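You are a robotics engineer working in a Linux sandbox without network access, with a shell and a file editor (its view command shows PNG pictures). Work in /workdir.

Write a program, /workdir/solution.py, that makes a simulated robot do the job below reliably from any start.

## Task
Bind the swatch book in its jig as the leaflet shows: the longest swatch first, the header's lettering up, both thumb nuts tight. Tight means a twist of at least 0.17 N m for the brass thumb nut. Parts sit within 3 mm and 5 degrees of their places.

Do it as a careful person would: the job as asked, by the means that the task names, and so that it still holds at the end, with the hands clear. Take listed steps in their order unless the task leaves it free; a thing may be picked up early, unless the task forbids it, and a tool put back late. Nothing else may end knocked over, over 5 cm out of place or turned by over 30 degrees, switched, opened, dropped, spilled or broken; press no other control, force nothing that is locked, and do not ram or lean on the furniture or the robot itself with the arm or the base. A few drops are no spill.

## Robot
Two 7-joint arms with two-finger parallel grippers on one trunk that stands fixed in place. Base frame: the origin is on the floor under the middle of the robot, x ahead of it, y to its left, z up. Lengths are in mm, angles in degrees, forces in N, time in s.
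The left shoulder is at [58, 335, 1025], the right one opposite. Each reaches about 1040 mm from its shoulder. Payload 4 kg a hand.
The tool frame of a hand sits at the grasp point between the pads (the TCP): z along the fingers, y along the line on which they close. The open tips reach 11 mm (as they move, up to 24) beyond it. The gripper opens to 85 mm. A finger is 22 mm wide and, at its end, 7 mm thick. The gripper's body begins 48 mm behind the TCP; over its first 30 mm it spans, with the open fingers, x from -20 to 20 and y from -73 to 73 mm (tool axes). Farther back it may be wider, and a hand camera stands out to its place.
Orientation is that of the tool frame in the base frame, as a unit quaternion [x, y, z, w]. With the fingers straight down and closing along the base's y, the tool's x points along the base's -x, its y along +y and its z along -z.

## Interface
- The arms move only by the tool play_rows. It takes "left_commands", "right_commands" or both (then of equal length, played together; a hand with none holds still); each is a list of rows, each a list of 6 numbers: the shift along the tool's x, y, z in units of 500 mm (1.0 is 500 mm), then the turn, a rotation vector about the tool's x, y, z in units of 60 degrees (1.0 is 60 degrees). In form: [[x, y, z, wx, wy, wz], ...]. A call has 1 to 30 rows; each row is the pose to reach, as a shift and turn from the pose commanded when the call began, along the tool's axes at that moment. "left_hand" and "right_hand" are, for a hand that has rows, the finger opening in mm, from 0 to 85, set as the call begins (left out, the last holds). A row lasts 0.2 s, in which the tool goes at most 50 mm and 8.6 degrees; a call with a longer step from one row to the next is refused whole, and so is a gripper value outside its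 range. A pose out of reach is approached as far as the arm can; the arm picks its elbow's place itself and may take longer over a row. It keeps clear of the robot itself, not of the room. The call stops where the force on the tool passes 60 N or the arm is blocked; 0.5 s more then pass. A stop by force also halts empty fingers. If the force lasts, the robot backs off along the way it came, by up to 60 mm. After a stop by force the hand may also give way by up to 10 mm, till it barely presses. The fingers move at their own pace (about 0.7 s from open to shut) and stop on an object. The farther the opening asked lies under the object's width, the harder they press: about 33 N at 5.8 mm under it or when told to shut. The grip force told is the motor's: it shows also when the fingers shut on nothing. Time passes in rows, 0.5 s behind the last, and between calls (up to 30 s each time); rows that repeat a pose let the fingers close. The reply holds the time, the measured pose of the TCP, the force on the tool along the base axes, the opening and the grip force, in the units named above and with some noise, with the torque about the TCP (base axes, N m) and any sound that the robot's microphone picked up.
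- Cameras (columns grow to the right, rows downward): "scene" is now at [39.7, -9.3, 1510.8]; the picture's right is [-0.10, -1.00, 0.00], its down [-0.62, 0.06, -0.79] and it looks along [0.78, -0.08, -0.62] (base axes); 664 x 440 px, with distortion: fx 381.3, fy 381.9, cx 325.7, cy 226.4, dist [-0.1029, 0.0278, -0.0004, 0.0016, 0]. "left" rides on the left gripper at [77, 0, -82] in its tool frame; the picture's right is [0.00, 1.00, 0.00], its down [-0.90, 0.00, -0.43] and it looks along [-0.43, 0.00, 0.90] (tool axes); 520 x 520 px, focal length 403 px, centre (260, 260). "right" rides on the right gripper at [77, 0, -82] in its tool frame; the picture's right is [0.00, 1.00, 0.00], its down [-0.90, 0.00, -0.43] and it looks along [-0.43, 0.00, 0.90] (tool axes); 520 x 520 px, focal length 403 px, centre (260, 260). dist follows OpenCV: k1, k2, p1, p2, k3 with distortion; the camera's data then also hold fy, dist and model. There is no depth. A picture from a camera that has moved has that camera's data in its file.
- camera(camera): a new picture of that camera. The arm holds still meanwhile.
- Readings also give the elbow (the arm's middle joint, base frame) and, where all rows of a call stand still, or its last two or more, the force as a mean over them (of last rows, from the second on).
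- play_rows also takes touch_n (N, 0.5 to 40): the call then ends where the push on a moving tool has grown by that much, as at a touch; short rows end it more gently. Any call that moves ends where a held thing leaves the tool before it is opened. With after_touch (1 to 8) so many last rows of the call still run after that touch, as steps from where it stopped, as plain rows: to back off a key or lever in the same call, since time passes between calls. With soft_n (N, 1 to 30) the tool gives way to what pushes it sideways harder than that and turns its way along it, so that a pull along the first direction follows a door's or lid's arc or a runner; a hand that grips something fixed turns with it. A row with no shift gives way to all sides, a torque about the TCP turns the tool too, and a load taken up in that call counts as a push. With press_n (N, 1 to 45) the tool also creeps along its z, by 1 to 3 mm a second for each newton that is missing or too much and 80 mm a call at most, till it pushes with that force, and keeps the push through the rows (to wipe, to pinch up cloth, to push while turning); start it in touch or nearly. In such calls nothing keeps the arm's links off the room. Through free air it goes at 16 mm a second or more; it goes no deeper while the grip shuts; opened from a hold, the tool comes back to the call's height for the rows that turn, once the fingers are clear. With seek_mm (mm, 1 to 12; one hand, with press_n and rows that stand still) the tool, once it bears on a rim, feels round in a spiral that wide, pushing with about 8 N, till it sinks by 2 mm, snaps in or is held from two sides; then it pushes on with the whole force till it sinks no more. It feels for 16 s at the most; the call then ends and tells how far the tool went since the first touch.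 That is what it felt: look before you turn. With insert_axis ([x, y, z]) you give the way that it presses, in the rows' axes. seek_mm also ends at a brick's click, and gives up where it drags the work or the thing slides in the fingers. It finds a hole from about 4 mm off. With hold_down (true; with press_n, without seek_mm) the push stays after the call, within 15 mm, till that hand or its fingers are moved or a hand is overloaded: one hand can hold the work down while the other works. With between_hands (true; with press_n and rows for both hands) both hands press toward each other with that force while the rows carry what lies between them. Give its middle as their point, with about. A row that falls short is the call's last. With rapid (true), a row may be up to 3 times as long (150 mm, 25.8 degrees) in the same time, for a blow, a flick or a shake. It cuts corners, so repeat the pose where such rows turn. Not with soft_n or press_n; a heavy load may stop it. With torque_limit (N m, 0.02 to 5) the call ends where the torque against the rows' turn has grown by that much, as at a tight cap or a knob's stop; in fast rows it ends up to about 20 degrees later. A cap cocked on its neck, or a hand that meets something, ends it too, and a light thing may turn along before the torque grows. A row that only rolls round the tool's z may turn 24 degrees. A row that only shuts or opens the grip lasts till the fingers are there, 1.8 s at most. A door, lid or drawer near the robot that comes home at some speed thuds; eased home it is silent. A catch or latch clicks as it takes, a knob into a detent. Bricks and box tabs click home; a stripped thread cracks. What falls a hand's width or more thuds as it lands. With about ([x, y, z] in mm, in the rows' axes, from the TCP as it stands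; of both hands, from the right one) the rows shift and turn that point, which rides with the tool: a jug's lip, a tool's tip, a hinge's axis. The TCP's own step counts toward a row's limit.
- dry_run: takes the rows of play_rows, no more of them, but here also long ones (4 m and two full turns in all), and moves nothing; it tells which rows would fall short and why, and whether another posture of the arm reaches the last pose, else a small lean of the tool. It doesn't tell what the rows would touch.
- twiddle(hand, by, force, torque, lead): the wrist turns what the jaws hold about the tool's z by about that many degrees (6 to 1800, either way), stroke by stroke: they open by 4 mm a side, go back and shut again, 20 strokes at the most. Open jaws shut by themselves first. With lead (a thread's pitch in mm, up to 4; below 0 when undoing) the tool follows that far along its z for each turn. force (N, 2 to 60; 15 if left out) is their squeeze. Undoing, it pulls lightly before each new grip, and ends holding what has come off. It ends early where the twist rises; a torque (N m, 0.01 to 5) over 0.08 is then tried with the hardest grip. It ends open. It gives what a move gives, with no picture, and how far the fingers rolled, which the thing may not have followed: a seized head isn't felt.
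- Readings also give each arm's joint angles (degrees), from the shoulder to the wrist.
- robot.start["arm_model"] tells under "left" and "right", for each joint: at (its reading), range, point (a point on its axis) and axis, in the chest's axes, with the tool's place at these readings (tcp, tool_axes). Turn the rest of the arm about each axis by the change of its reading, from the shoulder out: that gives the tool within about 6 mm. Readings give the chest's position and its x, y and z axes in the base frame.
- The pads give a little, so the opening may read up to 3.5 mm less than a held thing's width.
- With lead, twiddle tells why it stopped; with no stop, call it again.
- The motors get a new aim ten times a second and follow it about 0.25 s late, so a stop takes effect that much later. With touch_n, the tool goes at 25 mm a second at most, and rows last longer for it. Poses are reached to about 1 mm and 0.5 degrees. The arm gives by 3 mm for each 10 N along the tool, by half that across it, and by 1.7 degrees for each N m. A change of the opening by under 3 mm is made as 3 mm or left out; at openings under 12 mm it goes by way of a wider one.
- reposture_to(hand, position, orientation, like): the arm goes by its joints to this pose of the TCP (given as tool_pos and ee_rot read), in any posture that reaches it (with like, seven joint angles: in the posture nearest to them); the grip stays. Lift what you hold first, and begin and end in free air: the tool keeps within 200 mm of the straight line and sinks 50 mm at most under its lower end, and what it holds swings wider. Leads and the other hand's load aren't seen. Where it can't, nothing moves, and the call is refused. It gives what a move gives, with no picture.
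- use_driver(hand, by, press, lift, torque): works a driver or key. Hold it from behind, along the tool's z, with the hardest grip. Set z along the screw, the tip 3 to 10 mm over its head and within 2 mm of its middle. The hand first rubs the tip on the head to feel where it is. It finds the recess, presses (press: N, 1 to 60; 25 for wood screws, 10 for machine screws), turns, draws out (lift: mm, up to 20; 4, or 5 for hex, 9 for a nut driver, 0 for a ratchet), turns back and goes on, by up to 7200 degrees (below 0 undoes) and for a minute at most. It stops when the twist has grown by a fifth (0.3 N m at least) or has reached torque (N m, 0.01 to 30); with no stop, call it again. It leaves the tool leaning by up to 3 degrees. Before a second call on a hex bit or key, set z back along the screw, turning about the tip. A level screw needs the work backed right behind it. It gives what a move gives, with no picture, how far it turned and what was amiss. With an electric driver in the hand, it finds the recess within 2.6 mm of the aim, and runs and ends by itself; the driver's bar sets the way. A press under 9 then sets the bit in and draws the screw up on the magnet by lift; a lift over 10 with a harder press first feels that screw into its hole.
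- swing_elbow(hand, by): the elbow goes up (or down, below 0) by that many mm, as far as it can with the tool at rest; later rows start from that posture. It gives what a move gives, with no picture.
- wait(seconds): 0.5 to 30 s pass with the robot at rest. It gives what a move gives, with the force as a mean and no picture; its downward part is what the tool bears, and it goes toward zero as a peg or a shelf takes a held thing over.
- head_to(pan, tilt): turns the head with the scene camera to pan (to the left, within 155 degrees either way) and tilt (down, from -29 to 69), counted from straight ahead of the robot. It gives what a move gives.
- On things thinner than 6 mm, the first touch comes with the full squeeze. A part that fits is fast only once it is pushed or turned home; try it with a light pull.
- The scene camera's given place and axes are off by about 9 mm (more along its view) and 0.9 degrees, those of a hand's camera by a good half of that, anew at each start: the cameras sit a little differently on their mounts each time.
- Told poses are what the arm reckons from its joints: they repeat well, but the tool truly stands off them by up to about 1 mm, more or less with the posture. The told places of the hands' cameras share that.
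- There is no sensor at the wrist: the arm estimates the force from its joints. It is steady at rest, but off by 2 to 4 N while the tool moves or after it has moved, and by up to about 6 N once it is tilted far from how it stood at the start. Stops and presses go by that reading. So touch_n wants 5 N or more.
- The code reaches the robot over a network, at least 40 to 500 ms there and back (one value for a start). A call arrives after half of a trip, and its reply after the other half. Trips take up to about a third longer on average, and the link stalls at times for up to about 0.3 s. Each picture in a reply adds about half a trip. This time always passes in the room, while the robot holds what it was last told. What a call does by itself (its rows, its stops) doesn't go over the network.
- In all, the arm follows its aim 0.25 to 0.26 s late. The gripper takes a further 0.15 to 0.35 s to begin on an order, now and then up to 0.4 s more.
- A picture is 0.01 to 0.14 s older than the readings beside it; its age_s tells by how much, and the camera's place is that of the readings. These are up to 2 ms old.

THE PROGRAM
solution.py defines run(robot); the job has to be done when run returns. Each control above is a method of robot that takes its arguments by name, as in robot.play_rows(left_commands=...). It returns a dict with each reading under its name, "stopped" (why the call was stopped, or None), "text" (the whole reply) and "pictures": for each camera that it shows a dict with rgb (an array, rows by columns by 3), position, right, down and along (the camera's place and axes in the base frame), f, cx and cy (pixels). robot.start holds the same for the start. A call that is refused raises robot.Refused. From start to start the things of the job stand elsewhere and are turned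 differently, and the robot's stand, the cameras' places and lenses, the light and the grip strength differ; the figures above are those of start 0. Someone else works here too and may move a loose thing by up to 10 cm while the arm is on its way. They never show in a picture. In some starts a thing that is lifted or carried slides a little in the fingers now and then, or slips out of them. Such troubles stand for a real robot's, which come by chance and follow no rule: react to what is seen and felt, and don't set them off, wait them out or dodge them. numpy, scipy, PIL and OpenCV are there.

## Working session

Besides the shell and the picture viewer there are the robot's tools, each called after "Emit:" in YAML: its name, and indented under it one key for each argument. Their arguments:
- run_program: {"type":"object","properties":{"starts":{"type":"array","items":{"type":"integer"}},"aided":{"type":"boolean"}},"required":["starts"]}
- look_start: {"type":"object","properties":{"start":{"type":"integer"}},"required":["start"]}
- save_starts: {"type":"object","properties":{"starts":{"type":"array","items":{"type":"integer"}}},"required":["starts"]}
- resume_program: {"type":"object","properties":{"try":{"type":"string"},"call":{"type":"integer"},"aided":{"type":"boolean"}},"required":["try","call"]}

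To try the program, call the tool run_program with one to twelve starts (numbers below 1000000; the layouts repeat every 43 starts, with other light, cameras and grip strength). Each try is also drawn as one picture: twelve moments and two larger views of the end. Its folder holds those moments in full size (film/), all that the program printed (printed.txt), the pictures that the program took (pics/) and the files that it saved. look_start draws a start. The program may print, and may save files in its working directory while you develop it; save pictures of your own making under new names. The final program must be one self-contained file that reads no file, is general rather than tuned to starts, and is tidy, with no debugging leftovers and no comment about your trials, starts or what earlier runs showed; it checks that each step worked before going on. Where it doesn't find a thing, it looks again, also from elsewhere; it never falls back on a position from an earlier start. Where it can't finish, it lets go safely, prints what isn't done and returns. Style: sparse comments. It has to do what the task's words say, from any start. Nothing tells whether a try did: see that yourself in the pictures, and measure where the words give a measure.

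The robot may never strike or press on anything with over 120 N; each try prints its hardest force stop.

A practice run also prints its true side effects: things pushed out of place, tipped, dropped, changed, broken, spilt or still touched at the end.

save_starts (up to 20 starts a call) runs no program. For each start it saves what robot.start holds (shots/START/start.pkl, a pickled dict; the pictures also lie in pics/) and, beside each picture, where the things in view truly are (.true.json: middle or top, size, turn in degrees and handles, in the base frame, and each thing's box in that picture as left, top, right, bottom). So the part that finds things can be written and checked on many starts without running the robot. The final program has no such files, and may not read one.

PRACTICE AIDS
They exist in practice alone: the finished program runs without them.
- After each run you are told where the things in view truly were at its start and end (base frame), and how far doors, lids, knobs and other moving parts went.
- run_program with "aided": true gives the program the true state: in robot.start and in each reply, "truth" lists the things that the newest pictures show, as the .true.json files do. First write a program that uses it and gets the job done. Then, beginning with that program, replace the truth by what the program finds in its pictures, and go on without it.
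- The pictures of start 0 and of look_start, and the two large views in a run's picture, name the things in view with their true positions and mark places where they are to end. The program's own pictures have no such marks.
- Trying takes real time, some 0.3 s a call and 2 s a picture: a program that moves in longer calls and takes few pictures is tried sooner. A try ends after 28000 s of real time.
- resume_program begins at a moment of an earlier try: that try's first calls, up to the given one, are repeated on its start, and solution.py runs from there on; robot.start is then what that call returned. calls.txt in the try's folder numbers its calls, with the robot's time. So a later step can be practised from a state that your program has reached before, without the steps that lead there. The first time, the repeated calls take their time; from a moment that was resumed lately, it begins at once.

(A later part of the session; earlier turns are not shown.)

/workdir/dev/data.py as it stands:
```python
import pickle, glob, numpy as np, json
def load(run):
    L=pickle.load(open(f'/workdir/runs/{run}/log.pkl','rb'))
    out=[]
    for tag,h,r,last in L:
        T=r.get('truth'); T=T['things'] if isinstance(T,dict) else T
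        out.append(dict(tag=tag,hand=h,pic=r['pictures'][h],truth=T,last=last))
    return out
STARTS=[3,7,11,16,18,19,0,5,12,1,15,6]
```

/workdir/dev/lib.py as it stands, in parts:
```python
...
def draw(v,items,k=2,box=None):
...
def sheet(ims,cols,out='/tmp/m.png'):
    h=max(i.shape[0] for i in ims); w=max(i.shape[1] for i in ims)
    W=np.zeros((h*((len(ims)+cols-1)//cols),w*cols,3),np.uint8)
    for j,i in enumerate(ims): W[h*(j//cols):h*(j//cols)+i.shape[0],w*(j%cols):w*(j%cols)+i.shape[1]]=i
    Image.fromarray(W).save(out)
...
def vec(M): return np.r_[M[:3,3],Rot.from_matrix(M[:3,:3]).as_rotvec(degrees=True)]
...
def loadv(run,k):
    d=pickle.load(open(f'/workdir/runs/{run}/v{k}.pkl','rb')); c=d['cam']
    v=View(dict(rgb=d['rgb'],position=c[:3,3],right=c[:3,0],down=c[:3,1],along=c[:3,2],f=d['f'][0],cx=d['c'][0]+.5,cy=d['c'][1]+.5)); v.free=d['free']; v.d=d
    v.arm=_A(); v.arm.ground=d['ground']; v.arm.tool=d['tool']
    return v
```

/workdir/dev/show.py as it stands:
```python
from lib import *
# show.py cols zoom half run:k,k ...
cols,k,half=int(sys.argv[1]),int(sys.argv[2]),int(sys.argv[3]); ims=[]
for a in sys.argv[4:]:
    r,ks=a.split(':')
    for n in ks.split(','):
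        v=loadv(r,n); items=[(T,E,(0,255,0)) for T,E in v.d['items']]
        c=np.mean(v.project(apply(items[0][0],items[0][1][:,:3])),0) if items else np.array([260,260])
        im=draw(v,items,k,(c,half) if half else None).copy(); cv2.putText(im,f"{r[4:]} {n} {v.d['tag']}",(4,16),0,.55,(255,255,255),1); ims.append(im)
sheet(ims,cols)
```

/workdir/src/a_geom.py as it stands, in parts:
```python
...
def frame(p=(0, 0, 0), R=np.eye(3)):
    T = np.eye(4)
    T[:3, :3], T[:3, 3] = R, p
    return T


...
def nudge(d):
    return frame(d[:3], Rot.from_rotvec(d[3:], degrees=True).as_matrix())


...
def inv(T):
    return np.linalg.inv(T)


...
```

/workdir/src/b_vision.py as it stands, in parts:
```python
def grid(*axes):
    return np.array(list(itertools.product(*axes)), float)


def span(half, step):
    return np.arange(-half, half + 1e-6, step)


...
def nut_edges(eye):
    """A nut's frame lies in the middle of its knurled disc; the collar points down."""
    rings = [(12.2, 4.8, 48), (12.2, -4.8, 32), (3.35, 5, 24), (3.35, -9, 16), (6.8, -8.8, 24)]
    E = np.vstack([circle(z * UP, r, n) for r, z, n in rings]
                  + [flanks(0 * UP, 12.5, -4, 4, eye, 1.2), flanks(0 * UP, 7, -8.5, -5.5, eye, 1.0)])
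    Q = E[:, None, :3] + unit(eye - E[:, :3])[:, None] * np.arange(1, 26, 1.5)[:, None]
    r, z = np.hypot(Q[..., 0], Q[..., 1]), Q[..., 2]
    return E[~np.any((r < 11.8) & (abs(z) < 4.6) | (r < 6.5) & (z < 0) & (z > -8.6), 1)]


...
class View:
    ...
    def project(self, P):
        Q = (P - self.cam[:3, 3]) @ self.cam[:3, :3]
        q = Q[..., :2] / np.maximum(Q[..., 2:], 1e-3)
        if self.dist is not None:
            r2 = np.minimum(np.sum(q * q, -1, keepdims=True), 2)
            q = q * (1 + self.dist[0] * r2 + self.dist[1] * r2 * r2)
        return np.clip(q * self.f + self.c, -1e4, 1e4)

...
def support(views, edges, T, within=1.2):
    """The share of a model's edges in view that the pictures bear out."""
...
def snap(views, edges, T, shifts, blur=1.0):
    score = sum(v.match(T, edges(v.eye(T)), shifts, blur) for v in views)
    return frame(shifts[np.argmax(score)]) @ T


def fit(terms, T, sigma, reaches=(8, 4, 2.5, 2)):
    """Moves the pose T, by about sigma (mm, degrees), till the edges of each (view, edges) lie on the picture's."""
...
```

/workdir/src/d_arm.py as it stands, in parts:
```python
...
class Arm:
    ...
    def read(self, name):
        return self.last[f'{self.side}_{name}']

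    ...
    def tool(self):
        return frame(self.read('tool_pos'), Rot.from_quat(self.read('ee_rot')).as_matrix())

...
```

View /tmp/m.png

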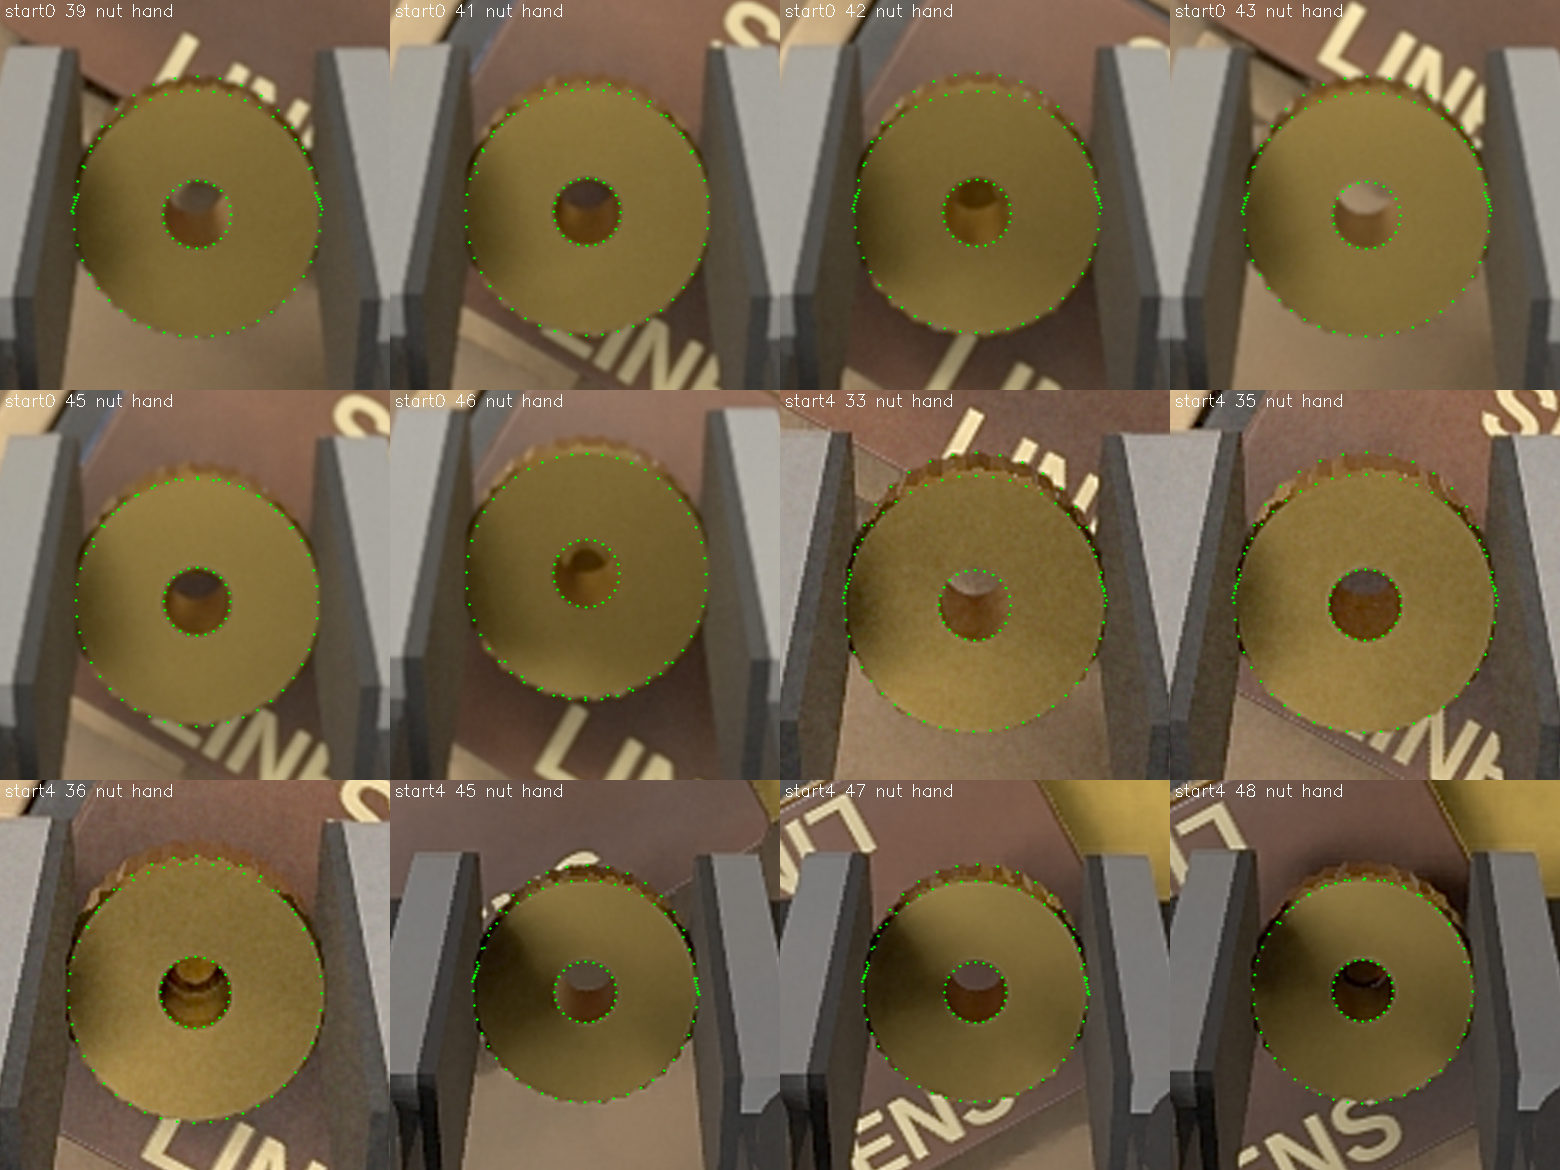

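```bash
cd /workdir && python - <<'E'
import pickle
S=pickle.load(open('shots/0/start.pkl','rb'))
for h in ('left','right'):
    m=S['arm_model'][h]
    print(h, m.keys() if isinstance(m,dict) else type(m))
    print(m)
E
ls runs/010_start0 | head -20; sed -n '355,366p' runs/010_start0/calls.txt | cut -c1-300; cut -c1-200 runs/010_start0/out.txt | grep -n 'plan\|stop\|TROUBLE\|survey' | head -30
```

```text
left dict_keys(['at', 'range', 'point', 'axis', 'slides', 'tcp', 'tool_axes'])
{'at': [-24.61, 29.02, -49.99, 84.28, 22.33, 77.1, 153.37], 'range': [[-175.0, 175.0], [-126.0, 126.0], [-175.0, 175.0], [2.0, 145.0], [-175.0, 175.0], [-117.0, 117.0], [-175.0, 175.0]], 'point': [[60.0, 330.0, -128.4], [57.8, 334.9, 0.0], [147.9, 383.2, 184.0], [238.5, 420.2, 370.3], [417.6, 323.0, 326.2], [509.7, 276.3, 302.5], [509.5, 275.9, 135.1]], 'axis': [[0.0, 0.0, -1.0], [-0.4164, 0.9092, 0.0], [0.441, 0.202, 0.8745], [0.3412, 0.8635, -0.3715], [0.8699, -0.4398, -0.2232], [0.4509, 0.8926, -0.0012], [-0.0006, -0.0011, -1.0]], 'slides': [False, False, False, False, False, False, False], 'tcp': [509.5, 275.8, -7.0], 'tool_axes': [[-1.0, 0.003, 0.0005], [0.003, 1.0, -0.0011], [-0.0006, -0.0011, -1.0]]}
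right dict_keys(['at', 'range', 'point', 'axis', 'slides', 'tcp', 'tool_axes'])
{'at': [-28.21, 23.39, 18.54, 78.33, -7.39, 79.48, -133.29], 'range': [[-175.0, 175.0], [-126.0, 126.0], [-175.0, 175.0], [2.0, 145.0], [-175.0, 175.0], [-117.0, 117.0], [-175.0, 175.0]], 'point': [[60.0, -330.0, -128.4], [57.5, -334.7, 0.0], [128.1, -379.8, 193.1], [206.2, -414.9, 385.4], [351.3, -559.5, 346.4], [422.9, -635.1, 327.0], [423.0, -634.9, 159.6]], 'axis': [[0.0, 0.0, 1.0], [0.4726, 0.8813, 0.0], [-0.3499, 0.1877, -0.9178], [0.7053, 0.6976, -0.1262], [-0.6746, 0.7151, 0.183], [0.7275, 0.6862, 0.0003], [0.0001, -0.0005, 1.0]], 'slides': [False, False, False, False, False, False, False], 'tcp': [423.0, -634.9, 17.5], 'tool_axes': [[-1.0, -0.0006, 0.0001], [-0.0006, 1.0, 0.0005], [-0.0001, 0.0005, -1.0]]}
calls.txt
film
film.png
out.txt
pics
printed.txt
solution.py
v1.pkl
v10.pkl
v11.pkl
v12.pkl
v13.pkl
v14.pkl
v15.pkl
v16.pkl
v17.pkl
v18.pkl
v19.pkl
v2.pkl
v20.pkl
355 540.8 s play_rows
356 543.2 s play_rows
357 544.4 s wait
358 544.6 s camera
359 546.1 s play_rows
360 547.1 s play_rows
361 548.2 s play_rows
362 554.0 s play_rows
363 558.5 s play_rows
364 559.7 s wait
365 560.9 s wait
366 561.8 s play_rows
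1:32 t52 survey: [748.75 -29.87 751.21   0.    -0.    90.09] [778.61  47.85 759.28   0.    -0.    90.07] {91: ([668.29,  18.74, 769.75,   0.  ,   0.  ,  89.93]), 155: ([780.47, 153.24, 766.22,  -0.  ,  
3:33 t52 plan: 225 mm swatch right [-58.93   0.    15.47] [ 0. 55.  0.]
13:62 t101 TROUBLE: it does not lie flat on the stack
14:82 t134 survey: [748.75 -29.87 751.21   0.    -0.    90.09] [780.29  46.42 759.31   0.    -0.    90.06] {91: ([667.93,  18.38, 769.35,  -0.  ,   0.  ,  89.82]), 155: ([780.23, 153.01, 766.24,  -0.  , 
15:109 t178 stop: right ['right hand out of reach, approached as far as the arm can: row 18 (row 18: joint 7 at its end (1 is at the shoulder); short by 18.0 mm and 0.0 degrees)']
16:109 t178 TROUBLE: a pose was out of reach
17:129 t210 survey: [748.75 -29.87 751.21   0.    -0.    90.09] [780.29  46.42 759.31   0.    -0.    90.06] {91: ([667.99,  18.17, 769.96,   0.  ,  -0.  ,  90.03]), 155: ([780.19, 152.67, 766.36,  -0.  ,
18:156 t258 stop: right ['right hand out of reach, approached as far as the arm can: row 18 (row 18: joint 7 at its end (1 is at the shoulder); short by 16.0 mm and 0.0 degrees)']
19:156 t258 TROUBLE: a pose was out of reach
20:176 t292 survey: [748.75 -29.87 751.21   0.    -0.    90.09] [780.29  46.42 759.31   0.    -0.    90.06] {91: ([668.4 ,  19.55, 769.96,   0.  ,   0.  ,  90.14]), 155: ([780.32, 154.31, 766.36,   0.  ,
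22:177 t292 plan: 225 mm swatch right [-47.55   0.    16.29] [ 0. 50.  0.]
33:206 t332 plan: 190 mm swatch right [-76.1    0.    14.65] [ 0. 45.  0.]
45:237 t371 plan: 155 mm swatch right [-57.35   0.    13.99] [ 0. 50.  0.]
56:267 t413 plan: 120 mm swatch right [-47.35   0.    13.99] [ 0. 50.  0.]
67:293 t453 plan: header left [-35.06   0.    12.14] [ 0. 40. -0.]
79:323 t497 nut plan: right [ 646.6  -124.44  779.81   20.     25.      0.  ] [778.49  74.27 827.05  29.36  25.     0.  ]
92:363 t558 stop: left ['left hand out of reach, approached as far as the arm can: row 18 (row 18: joint 1 at its end (1 is at the shoulder); short by 6.0 mm and 0.0 degrees)']
93:363 t558 TROUBLE: a pose was out of reach
95:366 t562 stop: left ['left hand out of reach, approached as far as the arm can: row 1 (row 1: joint 1 at its end (1 is at the shoulder); short by 6.0 mm and 0.0 degrees)']
96:366 t562 TROUBLE: a pose was out of reach
98:369 t565 stop: left ['left hand out of reach, approached as far as the arm can: row 1 (row 1: joint 1 at its end (1 is at the shoulder); short by 5.0 mm and 0.0 degrees)']
99:369 t565 TROUBLE: a pose was out of reach
101:372 t568 stop: left ['left hand out of reach, approached as far as the arm can: row 1 (row 1: joint 1 at its end (1 is at the shoulder); short by 5.0 mm and 0.0 degrees)']
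102:372 t568 TROUBLE: a pose was out of reach
104:375 t572 stop: left ['left hand out of reach, approached as far as the arm can: row 1 (row 1: joint 1 at its end (1 is at the shoulder); short by 5.0 mm and 0.0 degrees)']
105:375 t572 TROUBLE: a pose was out of reach
107:378 t575 stop: left ['left hand out of reach, approached as far as the arm can: row 1 (row 1: joint 1 at its end (1 is at the shoulder); short by 5.0 mm and 0.0 degrees)']
108:378 t575 TROUBLE: a pose was out of reach
```

```bash
cd /workdir && ls runs | tail -20; ls runs/010_start0/film; ls runs/*.png 2>/dev/null | tail
```

```text
007_start12
007_start15
007_start16
007_start18
007_start19
007_start3
007_start5
007_start6
007_start7
008_start0
008_start10
008_start4
008_start8
009_start12
009_start13
009_start2
009_start6
009_start9
010_start0
010_start4
00_0s.png
01_18s.png
02_52s.png
03_78s.png
04_102s.png
05_132s.png
06_186s.png
07_231s.png
08_290s.png
09_360s.png
10_497s.png
11_583s.png
```

```bash
cd /workdir && cut -c1-260 runs/010_start0/out.txt | head -33
```

```text
32 t52 survey: [748.75 -29.87 751.21   0.    -0.    90.09] [778.61  47.85 759.28   0.    -0.    90.07] {91: ([668.29,  18.74, 769.75,   0.  ,   0.  ,  89.93]), 155: ([780.47, 153.24, 766.22,  -0.  ,   0.  ,  -0.1 ]), 225: ([815.6 , 243.29, 766.56,  -0.  ,   0.
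33 t52 dry: every row is in reach
33 t52 plan: 225 mm swatch right [-58.93   0.    15.47] [ 0. 55.  0.]
35 t64 hover: 225 mm swatch [ 1.24  1.5  -1.13  0.   -0.    0.03] 1.00 [v1]
43 t79 hand: 225 mm swatch [ 0.54  0.07  0.13 -0.08 -0.04  0.13] 0.99 0.98 [v2]
43 t79 posts: [-1.44 -1.69  0.03  0.   -0.   -0.01] 0.85 [v3]
46 t83 hand: 225 mm swatch [ 0.02  0.    0.02  0.04  0.05 -0.02] 0.99 1.00 [v4]
53 t90 over: [-0.26 -0.22 -0.34  0.28  0.25 -0.2 ] [0.2, -1.0, 0.1]
56 t94 hand: 225 mm swatch [-0.05 -0.    0.1   0.05  0.04 -0.02] 1.00 1.00 [v5]
56 t94 entered: [[ 29.33   0.07  36.26] [-27.67   0.15  36.3 ]] [2.3, -1.0, -0.2]
57 t96 lowered: [0.37 0.38 0.08 0.02 0.   0.13] [1.8, 0.1, 1.8]
62 t101 seated: 225 mm swatch [-2.64 -1.94  8.77  0.    0.    0.01] 0.59 [v6]
62 t101 TROUBLE: it does not lie flat on the stack
82 t134 survey: [748.75 -29.87 751.21   0.    -0.    90.09] [780.29  46.42 759.31   0.    -0.    90.06] {91: ([667.93,  18.38, 769.35,  -0.  ,   0.  ,  89.82]), 155: ([780.23, 153.01, 766.24,  -0.  ,   0.  ,  -0.07]), 190: ([ 798.74, -215.34,  765.52,   -0.  ,
109 t178 stop: right ['right hand out of reach, approached as far as the arm can: row 18 (row 18: joint 7 at its end (1 is at the shoulder); short by 18.0 mm and 0.0 degrees)']
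109 t178 TROUBLE: a pose was out of reach
129 t210 survey: [748.75 -29.87 751.21   0.    -0.    90.09] [780.29  46.42 759.31   0.    -0.    90.06] {91: ([667.99,  18.17, 769.96,   0.  ,  -0.  ,  90.03]), 155: ([780.19, 152.67, 766.36,  -0.  ,   0.  ,  -0.01]), 190: ([ 799.02, -215.07,  766.08,   -0.  
156 t258 stop: right ['right hand out of reach, approached as far as the arm can: row 18 (row 18: joint 7 at its end (1 is at the shoulder); short by 16.0 mm and 0.0 degrees)']
156 t258 TROUBLE: a pose was out of reach
176 t292 survey: [748.75 -29.87 751.21   0.    -0.    90.09] [780.29  46.42 759.31   0.    -0.    90.06] {91: ([668.4 ,  19.55, 769.96,   0.  ,   0.  ,  90.14]), 155: ([780.32, 154.31, 766.36,   0.  ,   0.  ,   0.  ]), 225: ([779.18,  46.07, 767.07,   0.  ,  -
177 t292 dry: every row is in reach
177 t292 plan: 225 mm swatch right [-47.55   0.    16.29] [ 0. 50.  0.]
179 t299 hover: 225 mm swatch [ 0.54 -1.83 -1.42  0.    0.   -0.09] 0.97 [v7]
187 t311 hand: 225 mm swatch [ 0.57  0.06  0.86  0.12 -0.02  0.13] 1.00 1.00 [v8]
187 t311 posts: [ 1.04 -0.72  0.04  0.   -0.   -0.14] 0.86 [v9]
190 t314 hand: 225 mm swatch [ 0.05 -0.   -0.1   0.02  0.08 -0.01] 1.00 1.00 [v10]
196 t321 over: [ 0.09  0.14 -0.16  0.15 -0.3   0.01] [1.5, 0.1, 0.4]
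199 t324 hand: 225 mm swatch [-0.    0.03  0.06 -0.11 -0.26 -0.01] 1.00 1.00 [v11]
199 t324 entered: [[ 28.35  -0.05  36.16] [-28.65  -0.15  36.2 ]] [2.2, -0.1, 0.8]
200 t327 lowered: [-0.    0.44 -0.08  0.15 -0.3   0.01] [2.9, -0.8, 0.5]
205 t332 seated: 225 mm swatch [ 0.12 -0.14  0.53  0.    0.    0.16] 0.95 [v12]
206 t332 dry: every row is in reach
206 t332 plan: 190 mm swatch right [-76.1    0.    14.65] [ 0. 45.  0.]
```

View /workdir/runs/010_start0/film.png

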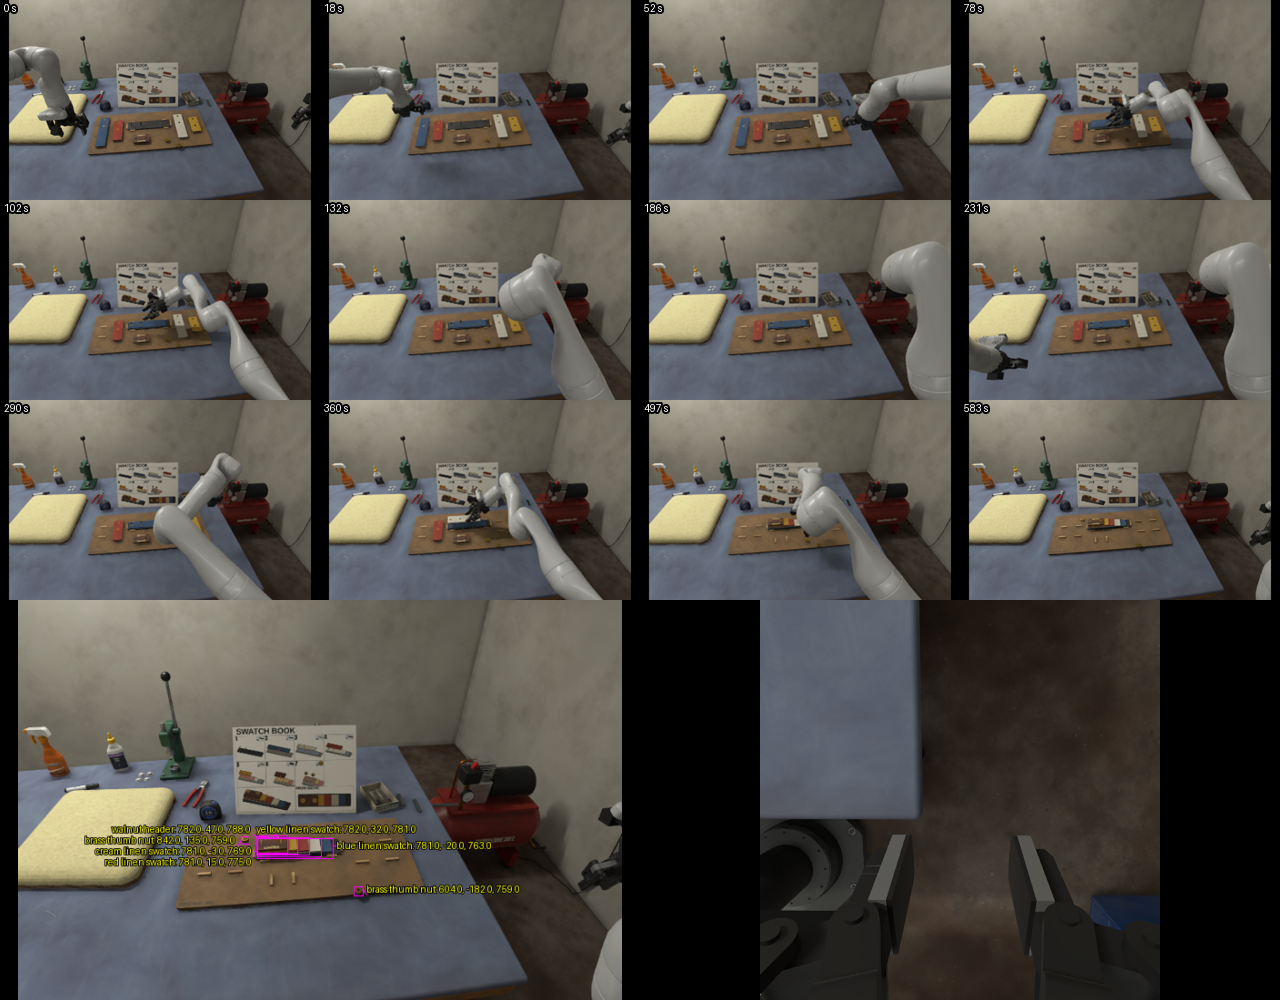

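```bash
cd /workdir/dev && python show.py 3 1 0 010_start0:6,12,36,40,44 010_start4:42
```

```text
(no output)
```

View /tmp/m.png

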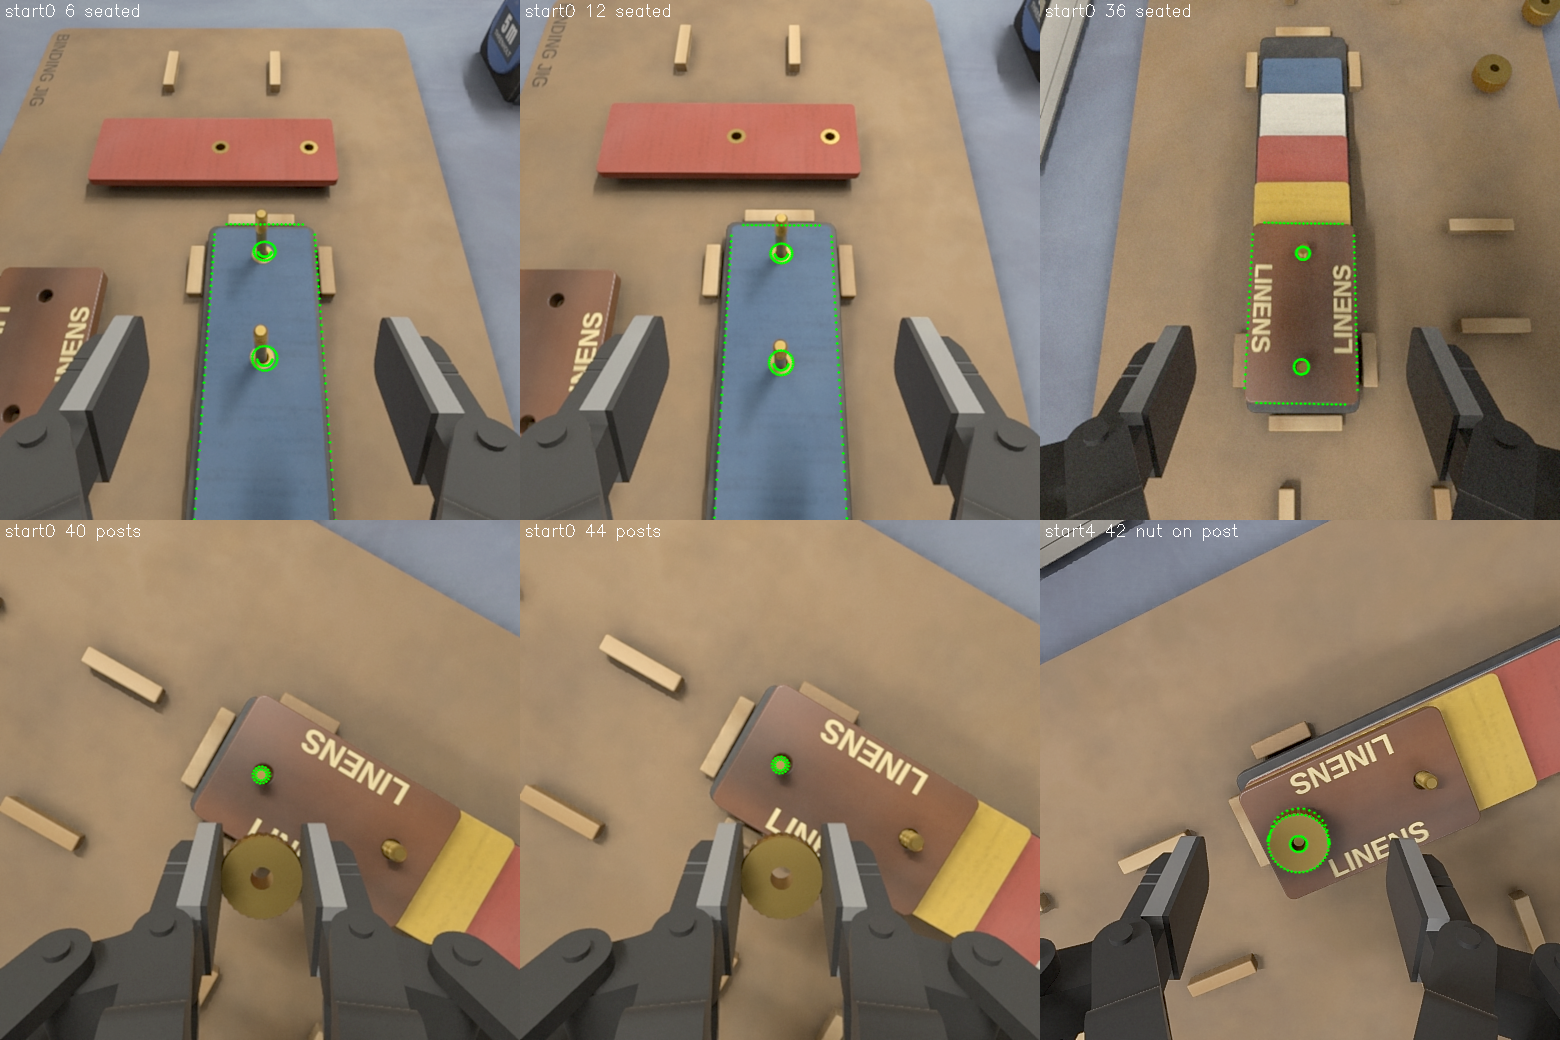

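```bash
cd /workdir/dev && cat > /tmp/z.py <<'E'
import sys; sys.path.insert(0,'/workdir/dev')
from lib import *
ims=[]
for r,n in (('010_start4',33),('010_start4',45),('010_start0',39),('010_start4',42),('010_start4',54),('010_start4',32)):
    v=loadv(r,n); T,E=v.d['items'][0]; c=v.project(T[:3,3])
    ims.append(draw(v,[],5,(c,52)))
sheet(ims,3)
E
python /tmp/z.py
```

```text
(no output)
```

View /tmp/m.png

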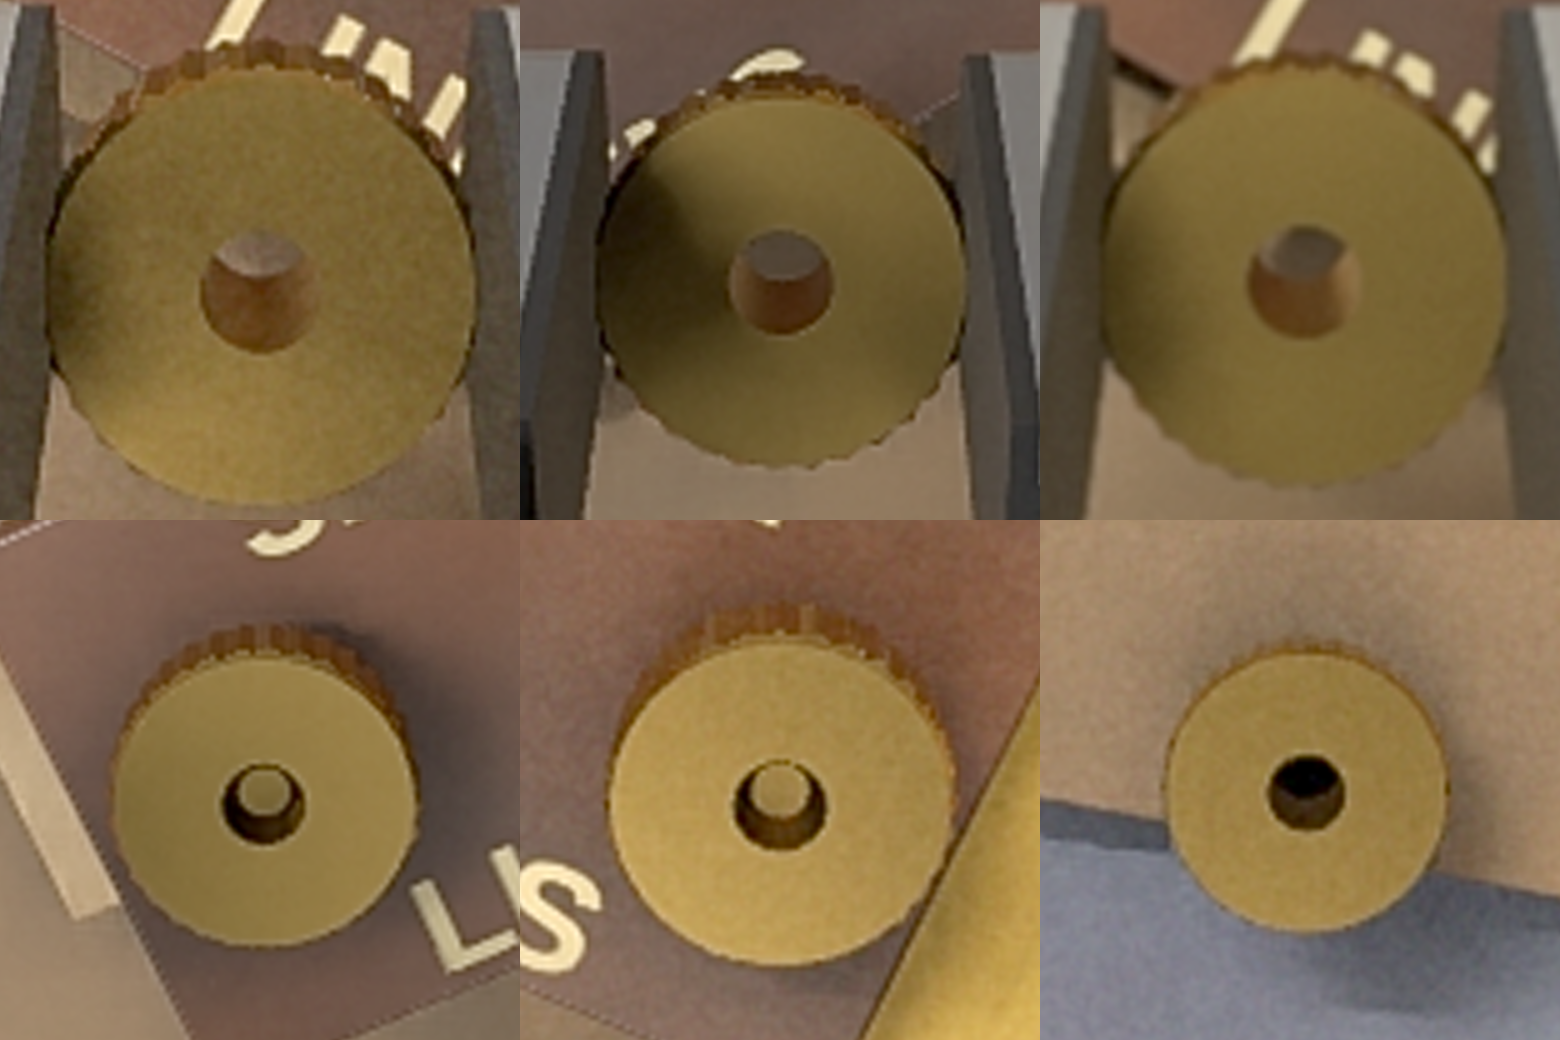

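```bash
cd /workdir && python - <<'E'
import re
def sub(path, a, b, n=1):
    s=open(path).read(); assert s.count(a)>=1, (path,a); open(path,'w').write(s.replace(a,b) if n==0 else s.replace(a,b,n))
sub('src/b_vision.py','''    rings = [(12.2, 4.8, 48), (12.2, -4.8, 32), (3.35, 5, 24), (3.35, -9, 16), (6.8, -8.8, 24)]
''','''    rings = [(12.05, 5, 48), (12.25, -4.6, 32), (3.3, 5, 24), (3.3, -9, 32), (6.8, -8.8, 24)]
''')
sub('src/b_vision.py','''    return E[~np.any((r < 11.8) & (abs(z) < 4.6) | (r < 6.5) & (z < 0) & (z > -8.6), 1)]
''','''    return E[~np.any((r > 3.32) & ((r < 11.8) & (abs(z) < 4.8) | (r < 6.5) & (z < 0) & (z > -8.6)), 1)]
''')
E
cd dev && cat t12.py && cat data.py
```

```text
from lib import *
import time
eyes=pickle.load(open('eyes.pkl','rb'))
ims=[]
for s in STARTS:
    D=load(f'007_start{s}')
    J=np.array(tr(D[1],'binding')[0]['centre'])*[1,1,0]; B=level(J+[0,0,752],90)
    ground={}
    for d in D:
        if d['tag']=='survey':
            v=shot(d,s,eyes); P=apply(B,grid(span(330,10),span(140,10),[0])); ground[d['hand']]=np.median(v.colour(P)[v.sees(P)],0)
    N=[d for d in D if d['tag']=='nut']
    for i in range(0,len(N),3):
        V=[shot(d,s,eyes) for d in N[i:i+2]]; g=ground[N[i]['hand']]; t0=time.time()
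        t=min(tr(N[i],'brass'),key=lambda t:np.linalg.norm(V[0].project(np.array(t['centre']))-260))
        c=np.array(t['centre']); z=761 if t['tilt']==0 else 752
        pl=find_brass(V[0],g,z)
        if not pl: print(s,'no brass'); continue
        p=min(pl,key=lambda p:gap(p,c))
        T,q=find_nut(V,[g,g],p)
        print(s,t['tilt'],'->',round(tilt(T),1),round(bearing(T[:3,2])),apply(T,[0,0,-2])-c,round(q,2),round(time.time()-t0,1))
        if t['tilt'] or q<.6: ims+=[draw(v,[(T,nut_edges,(0,255,0))],3,(v.project(T[:3,3]),50)) for v in V]
sheet(ims,6)
import pickle, glob, numpy as np, json
def load(run):
    L=pickle.load(open(f'/workdir/runs/{run}/log.pkl','rb'))
    out=[]
    for tag,h,r,last in L:
        T=r.get('truth'); T=T['things'] if isinstance(T,dict) else T
        out.append(dict(tag=tag,hand=h,pic=r['pictures'][h],truth=T,last=last))
    return out
STARTS=[3,7,11,16,18,19,0,5,12,1,15,6]
```

```bash
cd /workdir/dev && python t12.py
```

```text
3 29 -> 30.4 178 [ 0.43 -0.29  0.77] 0.77 0.9
3 0 -> 3.5 -19 [-0.13  0.07 -0.28] 0.85 0.9
7 0 -> 1.1 157 [ 0.28 -0.35  0.79] 0.75 0.9
7 48 -> 48.9 179 [ 0.13  0.4  -0.19] 0.7 0.9
11 0 -> 2.2 64 [-0.54 -0.4   0.08] 0.83 0.9
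11 27 -> 28.6 -177 [-0.09  0.61 -0.86] 0.82 0.9
16 25 -> 25.7 -174 [ 0.93 -0.31  0.2 ] 0.76 0.9
16 27 -> 28.2 -91 [ 0.06 -0.87  0.39] 0.79 0.9
18 90 -> 97.6 -177 [ 0.77 -0.14  1.02] 0.38 0.9
18 90 -> 91.4 -91 [-0.4   0.53  0.22] 0.58 0.9
19 0 -> 1.3 144 [ 0.36  0.2  -0.55] 0.81 0.9
19 90 -> 89.6 -91 [-0.54  0.18 -2.08] 0.61 0.8
0 0 -> 0.3 56 [-0.4   0.08  0.08] 0.81 0.9
0 0 -> 2.6 47 [-0.68  0.08 -0.55] 0.81 0.9
5 0 -> 1.7 23 [-0.84  0.03 -1.58] 0.87 0.8
5 0 -> 1.3 32 [-0.41 -0.4  -0.39] 0.84 0.8
12 0 -> 1.2 -150 [-0.44  0.45  0.3 ] 0.77 0.8
12 0 -> 4.3 22 [-0.93  0.32  0.02] 0.81 0.9
1 0 -> 0.6 149 [-1.39 -0.14 -1.62] 0.83 0.9
1 0 -> 1.0 171 [-0.02 -0.04  0.4 ] 0.78 0.8
15 0 -> 1.1 48 [-0.15  0.04 -0.88] 0.87 1.1
15 0 -> 1.4 64 [-0.21 -0.09 -0.41] 0.84 1.1
6 0 -> 0.0 64 [ 0.97 -0.2  -0.05] 0.84 0.9
6 0 -> 2.0 55 [ 0.84 -0.69  0.13] 0.89 0.9
```

```bash
cd /workdir/dev && cat > /tmp/z.py <<'E'
import sys; sys.path.insert(0,'/workdir/dev')
from lib import *
for r,ns in (('010_start0',(39,41,42,43,45,46)),('010_start4',(33,35,36)),('010_start4',(45,47,48))):
    v=loadv(r,ns[0]); H=inv(v.arm.tool)@v.d['items'][0][0]
    R=Rot.from_euler('Y',180-25,degrees=True).as_matrix(); H0=frame(H[:3,3],R)
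    print(H0[:3,2],H[:3,2])
    for n in ns:
        v=loadv(r,n); out=[]
        for sw in (0,-10,10,-20,20):
            T=v.arm.tool@H0@nudge([0,0,0,0,sw,0])
            T = snap([v], nut_edges, T, grid(span(7, 0.7), [0], span(6, 1.5)) @ T[:3, :3].T)
            T = fit([(v, nut_edges)], T, [2, 0.2, 2, 0.2, 4, 0.01], (6, 4, 3, 2, 1.5))
            d=vec(inv(v.arm.tool@H0)@T); out.append(f'{d[0]:5.2f} {d[2]:5.2f} {d[4]:5.1f} q{support([v],nut_edges,T):.2f}')
        T=fit([(v, nut_edges)], v.arm.tool@H0, [2, 0.2, 2, 0.01, .01, 0.01], (6, 4, 3, 2, 1.5)); d=vec(inv(v.arm.tool@H0)@T)
        print(r,n,' | '.join(out),'  fixed',d[:3],round(support([v],nut_edges,T),2))
for n in (37,38,39,40,41,42,49,50,51,52,53,54):
    v=loadv('010_start4',n); T=fit([(v,nut_edges)],v.d['items'][0][0],[2,2,3,.01,.01,.01],(5,3,2,1.5)); print(n,T[:3,3],round(support([v],nut_edges,T),2), [t['centre'] for t in v.d['truth'] if 'nut' in t['name']])
E
python /tmp/z.py
```

```text
[ 0.42  0.   -0.91] [ 0.42  0.   -0.91]
010_start0 39  0.14 -0.30   0.2 q0.88 |  0.95 -1.13  -7.4 q0.74 | -2.65  7.51   8.2 q0.74 |  1.91 -1.74 -17.4 q0.69 | -3.45  9.45  12.7 q0.75   fixed [-0.03 -0.02  0.41] 0.87
010_start0 41  0.17 -0.33  -0.1 q0.89 |  1.35 -1.18 -11.5 q0.67 | -0.02  0.31   0.6 q0.85 |  1.31 -0.49 -13.2 q0.72 | -3.14  8.41  13.0 q0.65   fixed [0.06 0.   0.08] 0.88
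010_start0 42  0.16 -0.22   0.2 q0.90 | -0.39  1.70  -0.5 q0.89 | -2.44  6.93   8.8 q0.64 |  0.33  1.84 -16.4 q0.73 |  2.23 -4.88  18.2 q0.53   fixed [-0.01 -0.02  0.35] 0.9
010_start0 43  0.09  0.05  -0.4 q0.83 | -0.13  0.90  -0.9 q0.84 | -1.87  5.49   5.4 q0.64 |  1.93 -1.33 -19.3 q0.68 | -3.49  9.75  11.9 q0.68   fixed [ 0.01 -0.03  0.39] 0.82
010_start0 45  0.14 -0.24  -0.1 q0.90 |  1.39 -1.16 -12.1 q0.74 |  0.01  0.21   0.4 q0.88 |  1.59  0.19 -18.2 q0.67 | -3.00  7.73  13.8 q0.66   fixed [0.05 0.02 0.09] 0.9
010_start0 46  0.13 -0.12   0.0 q0.88 |  1.54 -2.56 -10.1 q0.74 |  0.05  0.05   0.8 q0.89 |  2.09 -2.43 -17.8 q0.85 |  0.22 -1.04   3.3 q0.74   fixed [ 0.03 -0.05  0.22] 0.88
[ 0.42  0.   -0.91] [ 0.39 -0.   -0.92]
010_start4 33  0.23 -0.32  -0.4 q0.91 |  1.69 -3.14  -9.4 q0.77 | -2.80  6.92   7.7 q0.71 |  1.47 -1.37 -18.3 q0.59 |  0.41 -1.06  10.1 q0.65   fixed [ 0.   -0.02  0.31] 0.9
010_start4 35  0.13  0.06  -0.2 q0.90 |  1.51 -2.18  -8.7 q0.77 | -0.61  1.91   1.8 q0.86 |  1.75 -0.60 -16.2 q0.64 | -2.92  7.15   9.7 q0.72   fixed [-0.01 -0.    0.45] 0.88
010_start4 36  0.34 -0.24   0.0 q0.78 |  1.64 -2.51  -7.8 q0.86 | -0.90  2.67   4.9 q0.80 |  2.28 -2.59 -17.0 q0.77 | -2.65  6.66  10.4 q0.71   fixed [ 0.17 -0.    0.16] 0.81
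[ 0.42  0.   -0.91] [ 0.39  0.   -0.92]
010_start4 45 -0.12  0.92   0.2 q0.93 |  1.18 -0.71 -10.8 q0.76 | -1.88  5.55   8.1 q0.76 |  1.43 -1.22 -12.9 q0.81 |  3.02 -7.28  18.8 q0.56   fixed [-0.12  0.03  0.91] 0.93
010_start4 47 -0.02  0.53   0.2 q0.94 |  1.43 -0.03 -15.0 q0.78 | -0.16  0.89   1.2 q0.98 |  1.73 -0.25 -18.4 q0.76 | -0.12  0.05   3.7 q0.84   fixed [ 0.02 -0.02  0.38] 0.96
010_start4 48  0.29  0.10   0.3 q0.93 |  1.49 -1.16 -10.3 q0.84 | -0.60  2.80   3.9 q0.94 |  1.98 -0.93 -17.1 q0.78 | -2.70  7.95  13.3 q0.77   fixed [0.23 0.03 0.45] 0.94
37 [728.98  26.11 805.87] 0.94 [[730.0, -3.0, 788.0], [730.0, 25.0, 806.0], [569.0, -206.0, 759.0]]
38 [728.15  26.76 803.44] 0.94 [[728.0, -2.0, 788.0], [729.0, 26.0, 803.0], [569.0, -206.0, 759.0]]
39 [727.77  26.86 802.25] 0.94 [[728.0, -2.0, 788.0], [728.0, 26.0, 801.0], [569.0, -206.0, 759.0]]
40 [728.06  27.06 801.56] 0.93 [[728.0, -2.0, 788.0], [728.0, 26.0, 801.0], [569.0, -206.0, 759.0]]
41 [727.85  27.15 800.7 ] 0.95 [[728.0, -2.0, 788.0], [728.0, 26.0, 800.0], [569.0, -206.0, 759.0]]
42 [728.37  26.99 800.34] 0.92 [[729.0, -2.0, 788.0], [729.0, 26.0, 800.0], [569.0, -206.0, 759.0]]
49 [728.65 -31.44 806.5 ] 0.93 [[729.0, -2.0, 788.0], [730.0, 26.0, 800.0], [730.0, -31.0, 806.0]]
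50 [727.84 -32.71 802.85] 0.97 [[728.0, -3.0, 788.0], [729.0, 25.0, 800.0], [729.0, -32.0, 802.0]]
51 [727.39 -33.75 802.03] 0.93 [[728.0, -4.0, 788.0], [728.0, 24.0, 800.0], [728.0, -33.0, 801.0]]
52 [727.41 -33.93 801.24] 0.94 [[728.0, -4.0, 788.0], [728.0, 24.0, 800.0], [728.0, -33.0, 801.0]]
53 [727.23 -33.71 800.67] 0.86 [[727.0, -4.0, 788.0], [728.0, 23.0, 800.0], [728.0, -34.0, 800.0]]
54 [728.28 -33.28 800.64] 0.86 [[728.0, -4.0, 788.0], [729.0, 24.0, 800.0], [729.0, -33.0, 800.0]]
```

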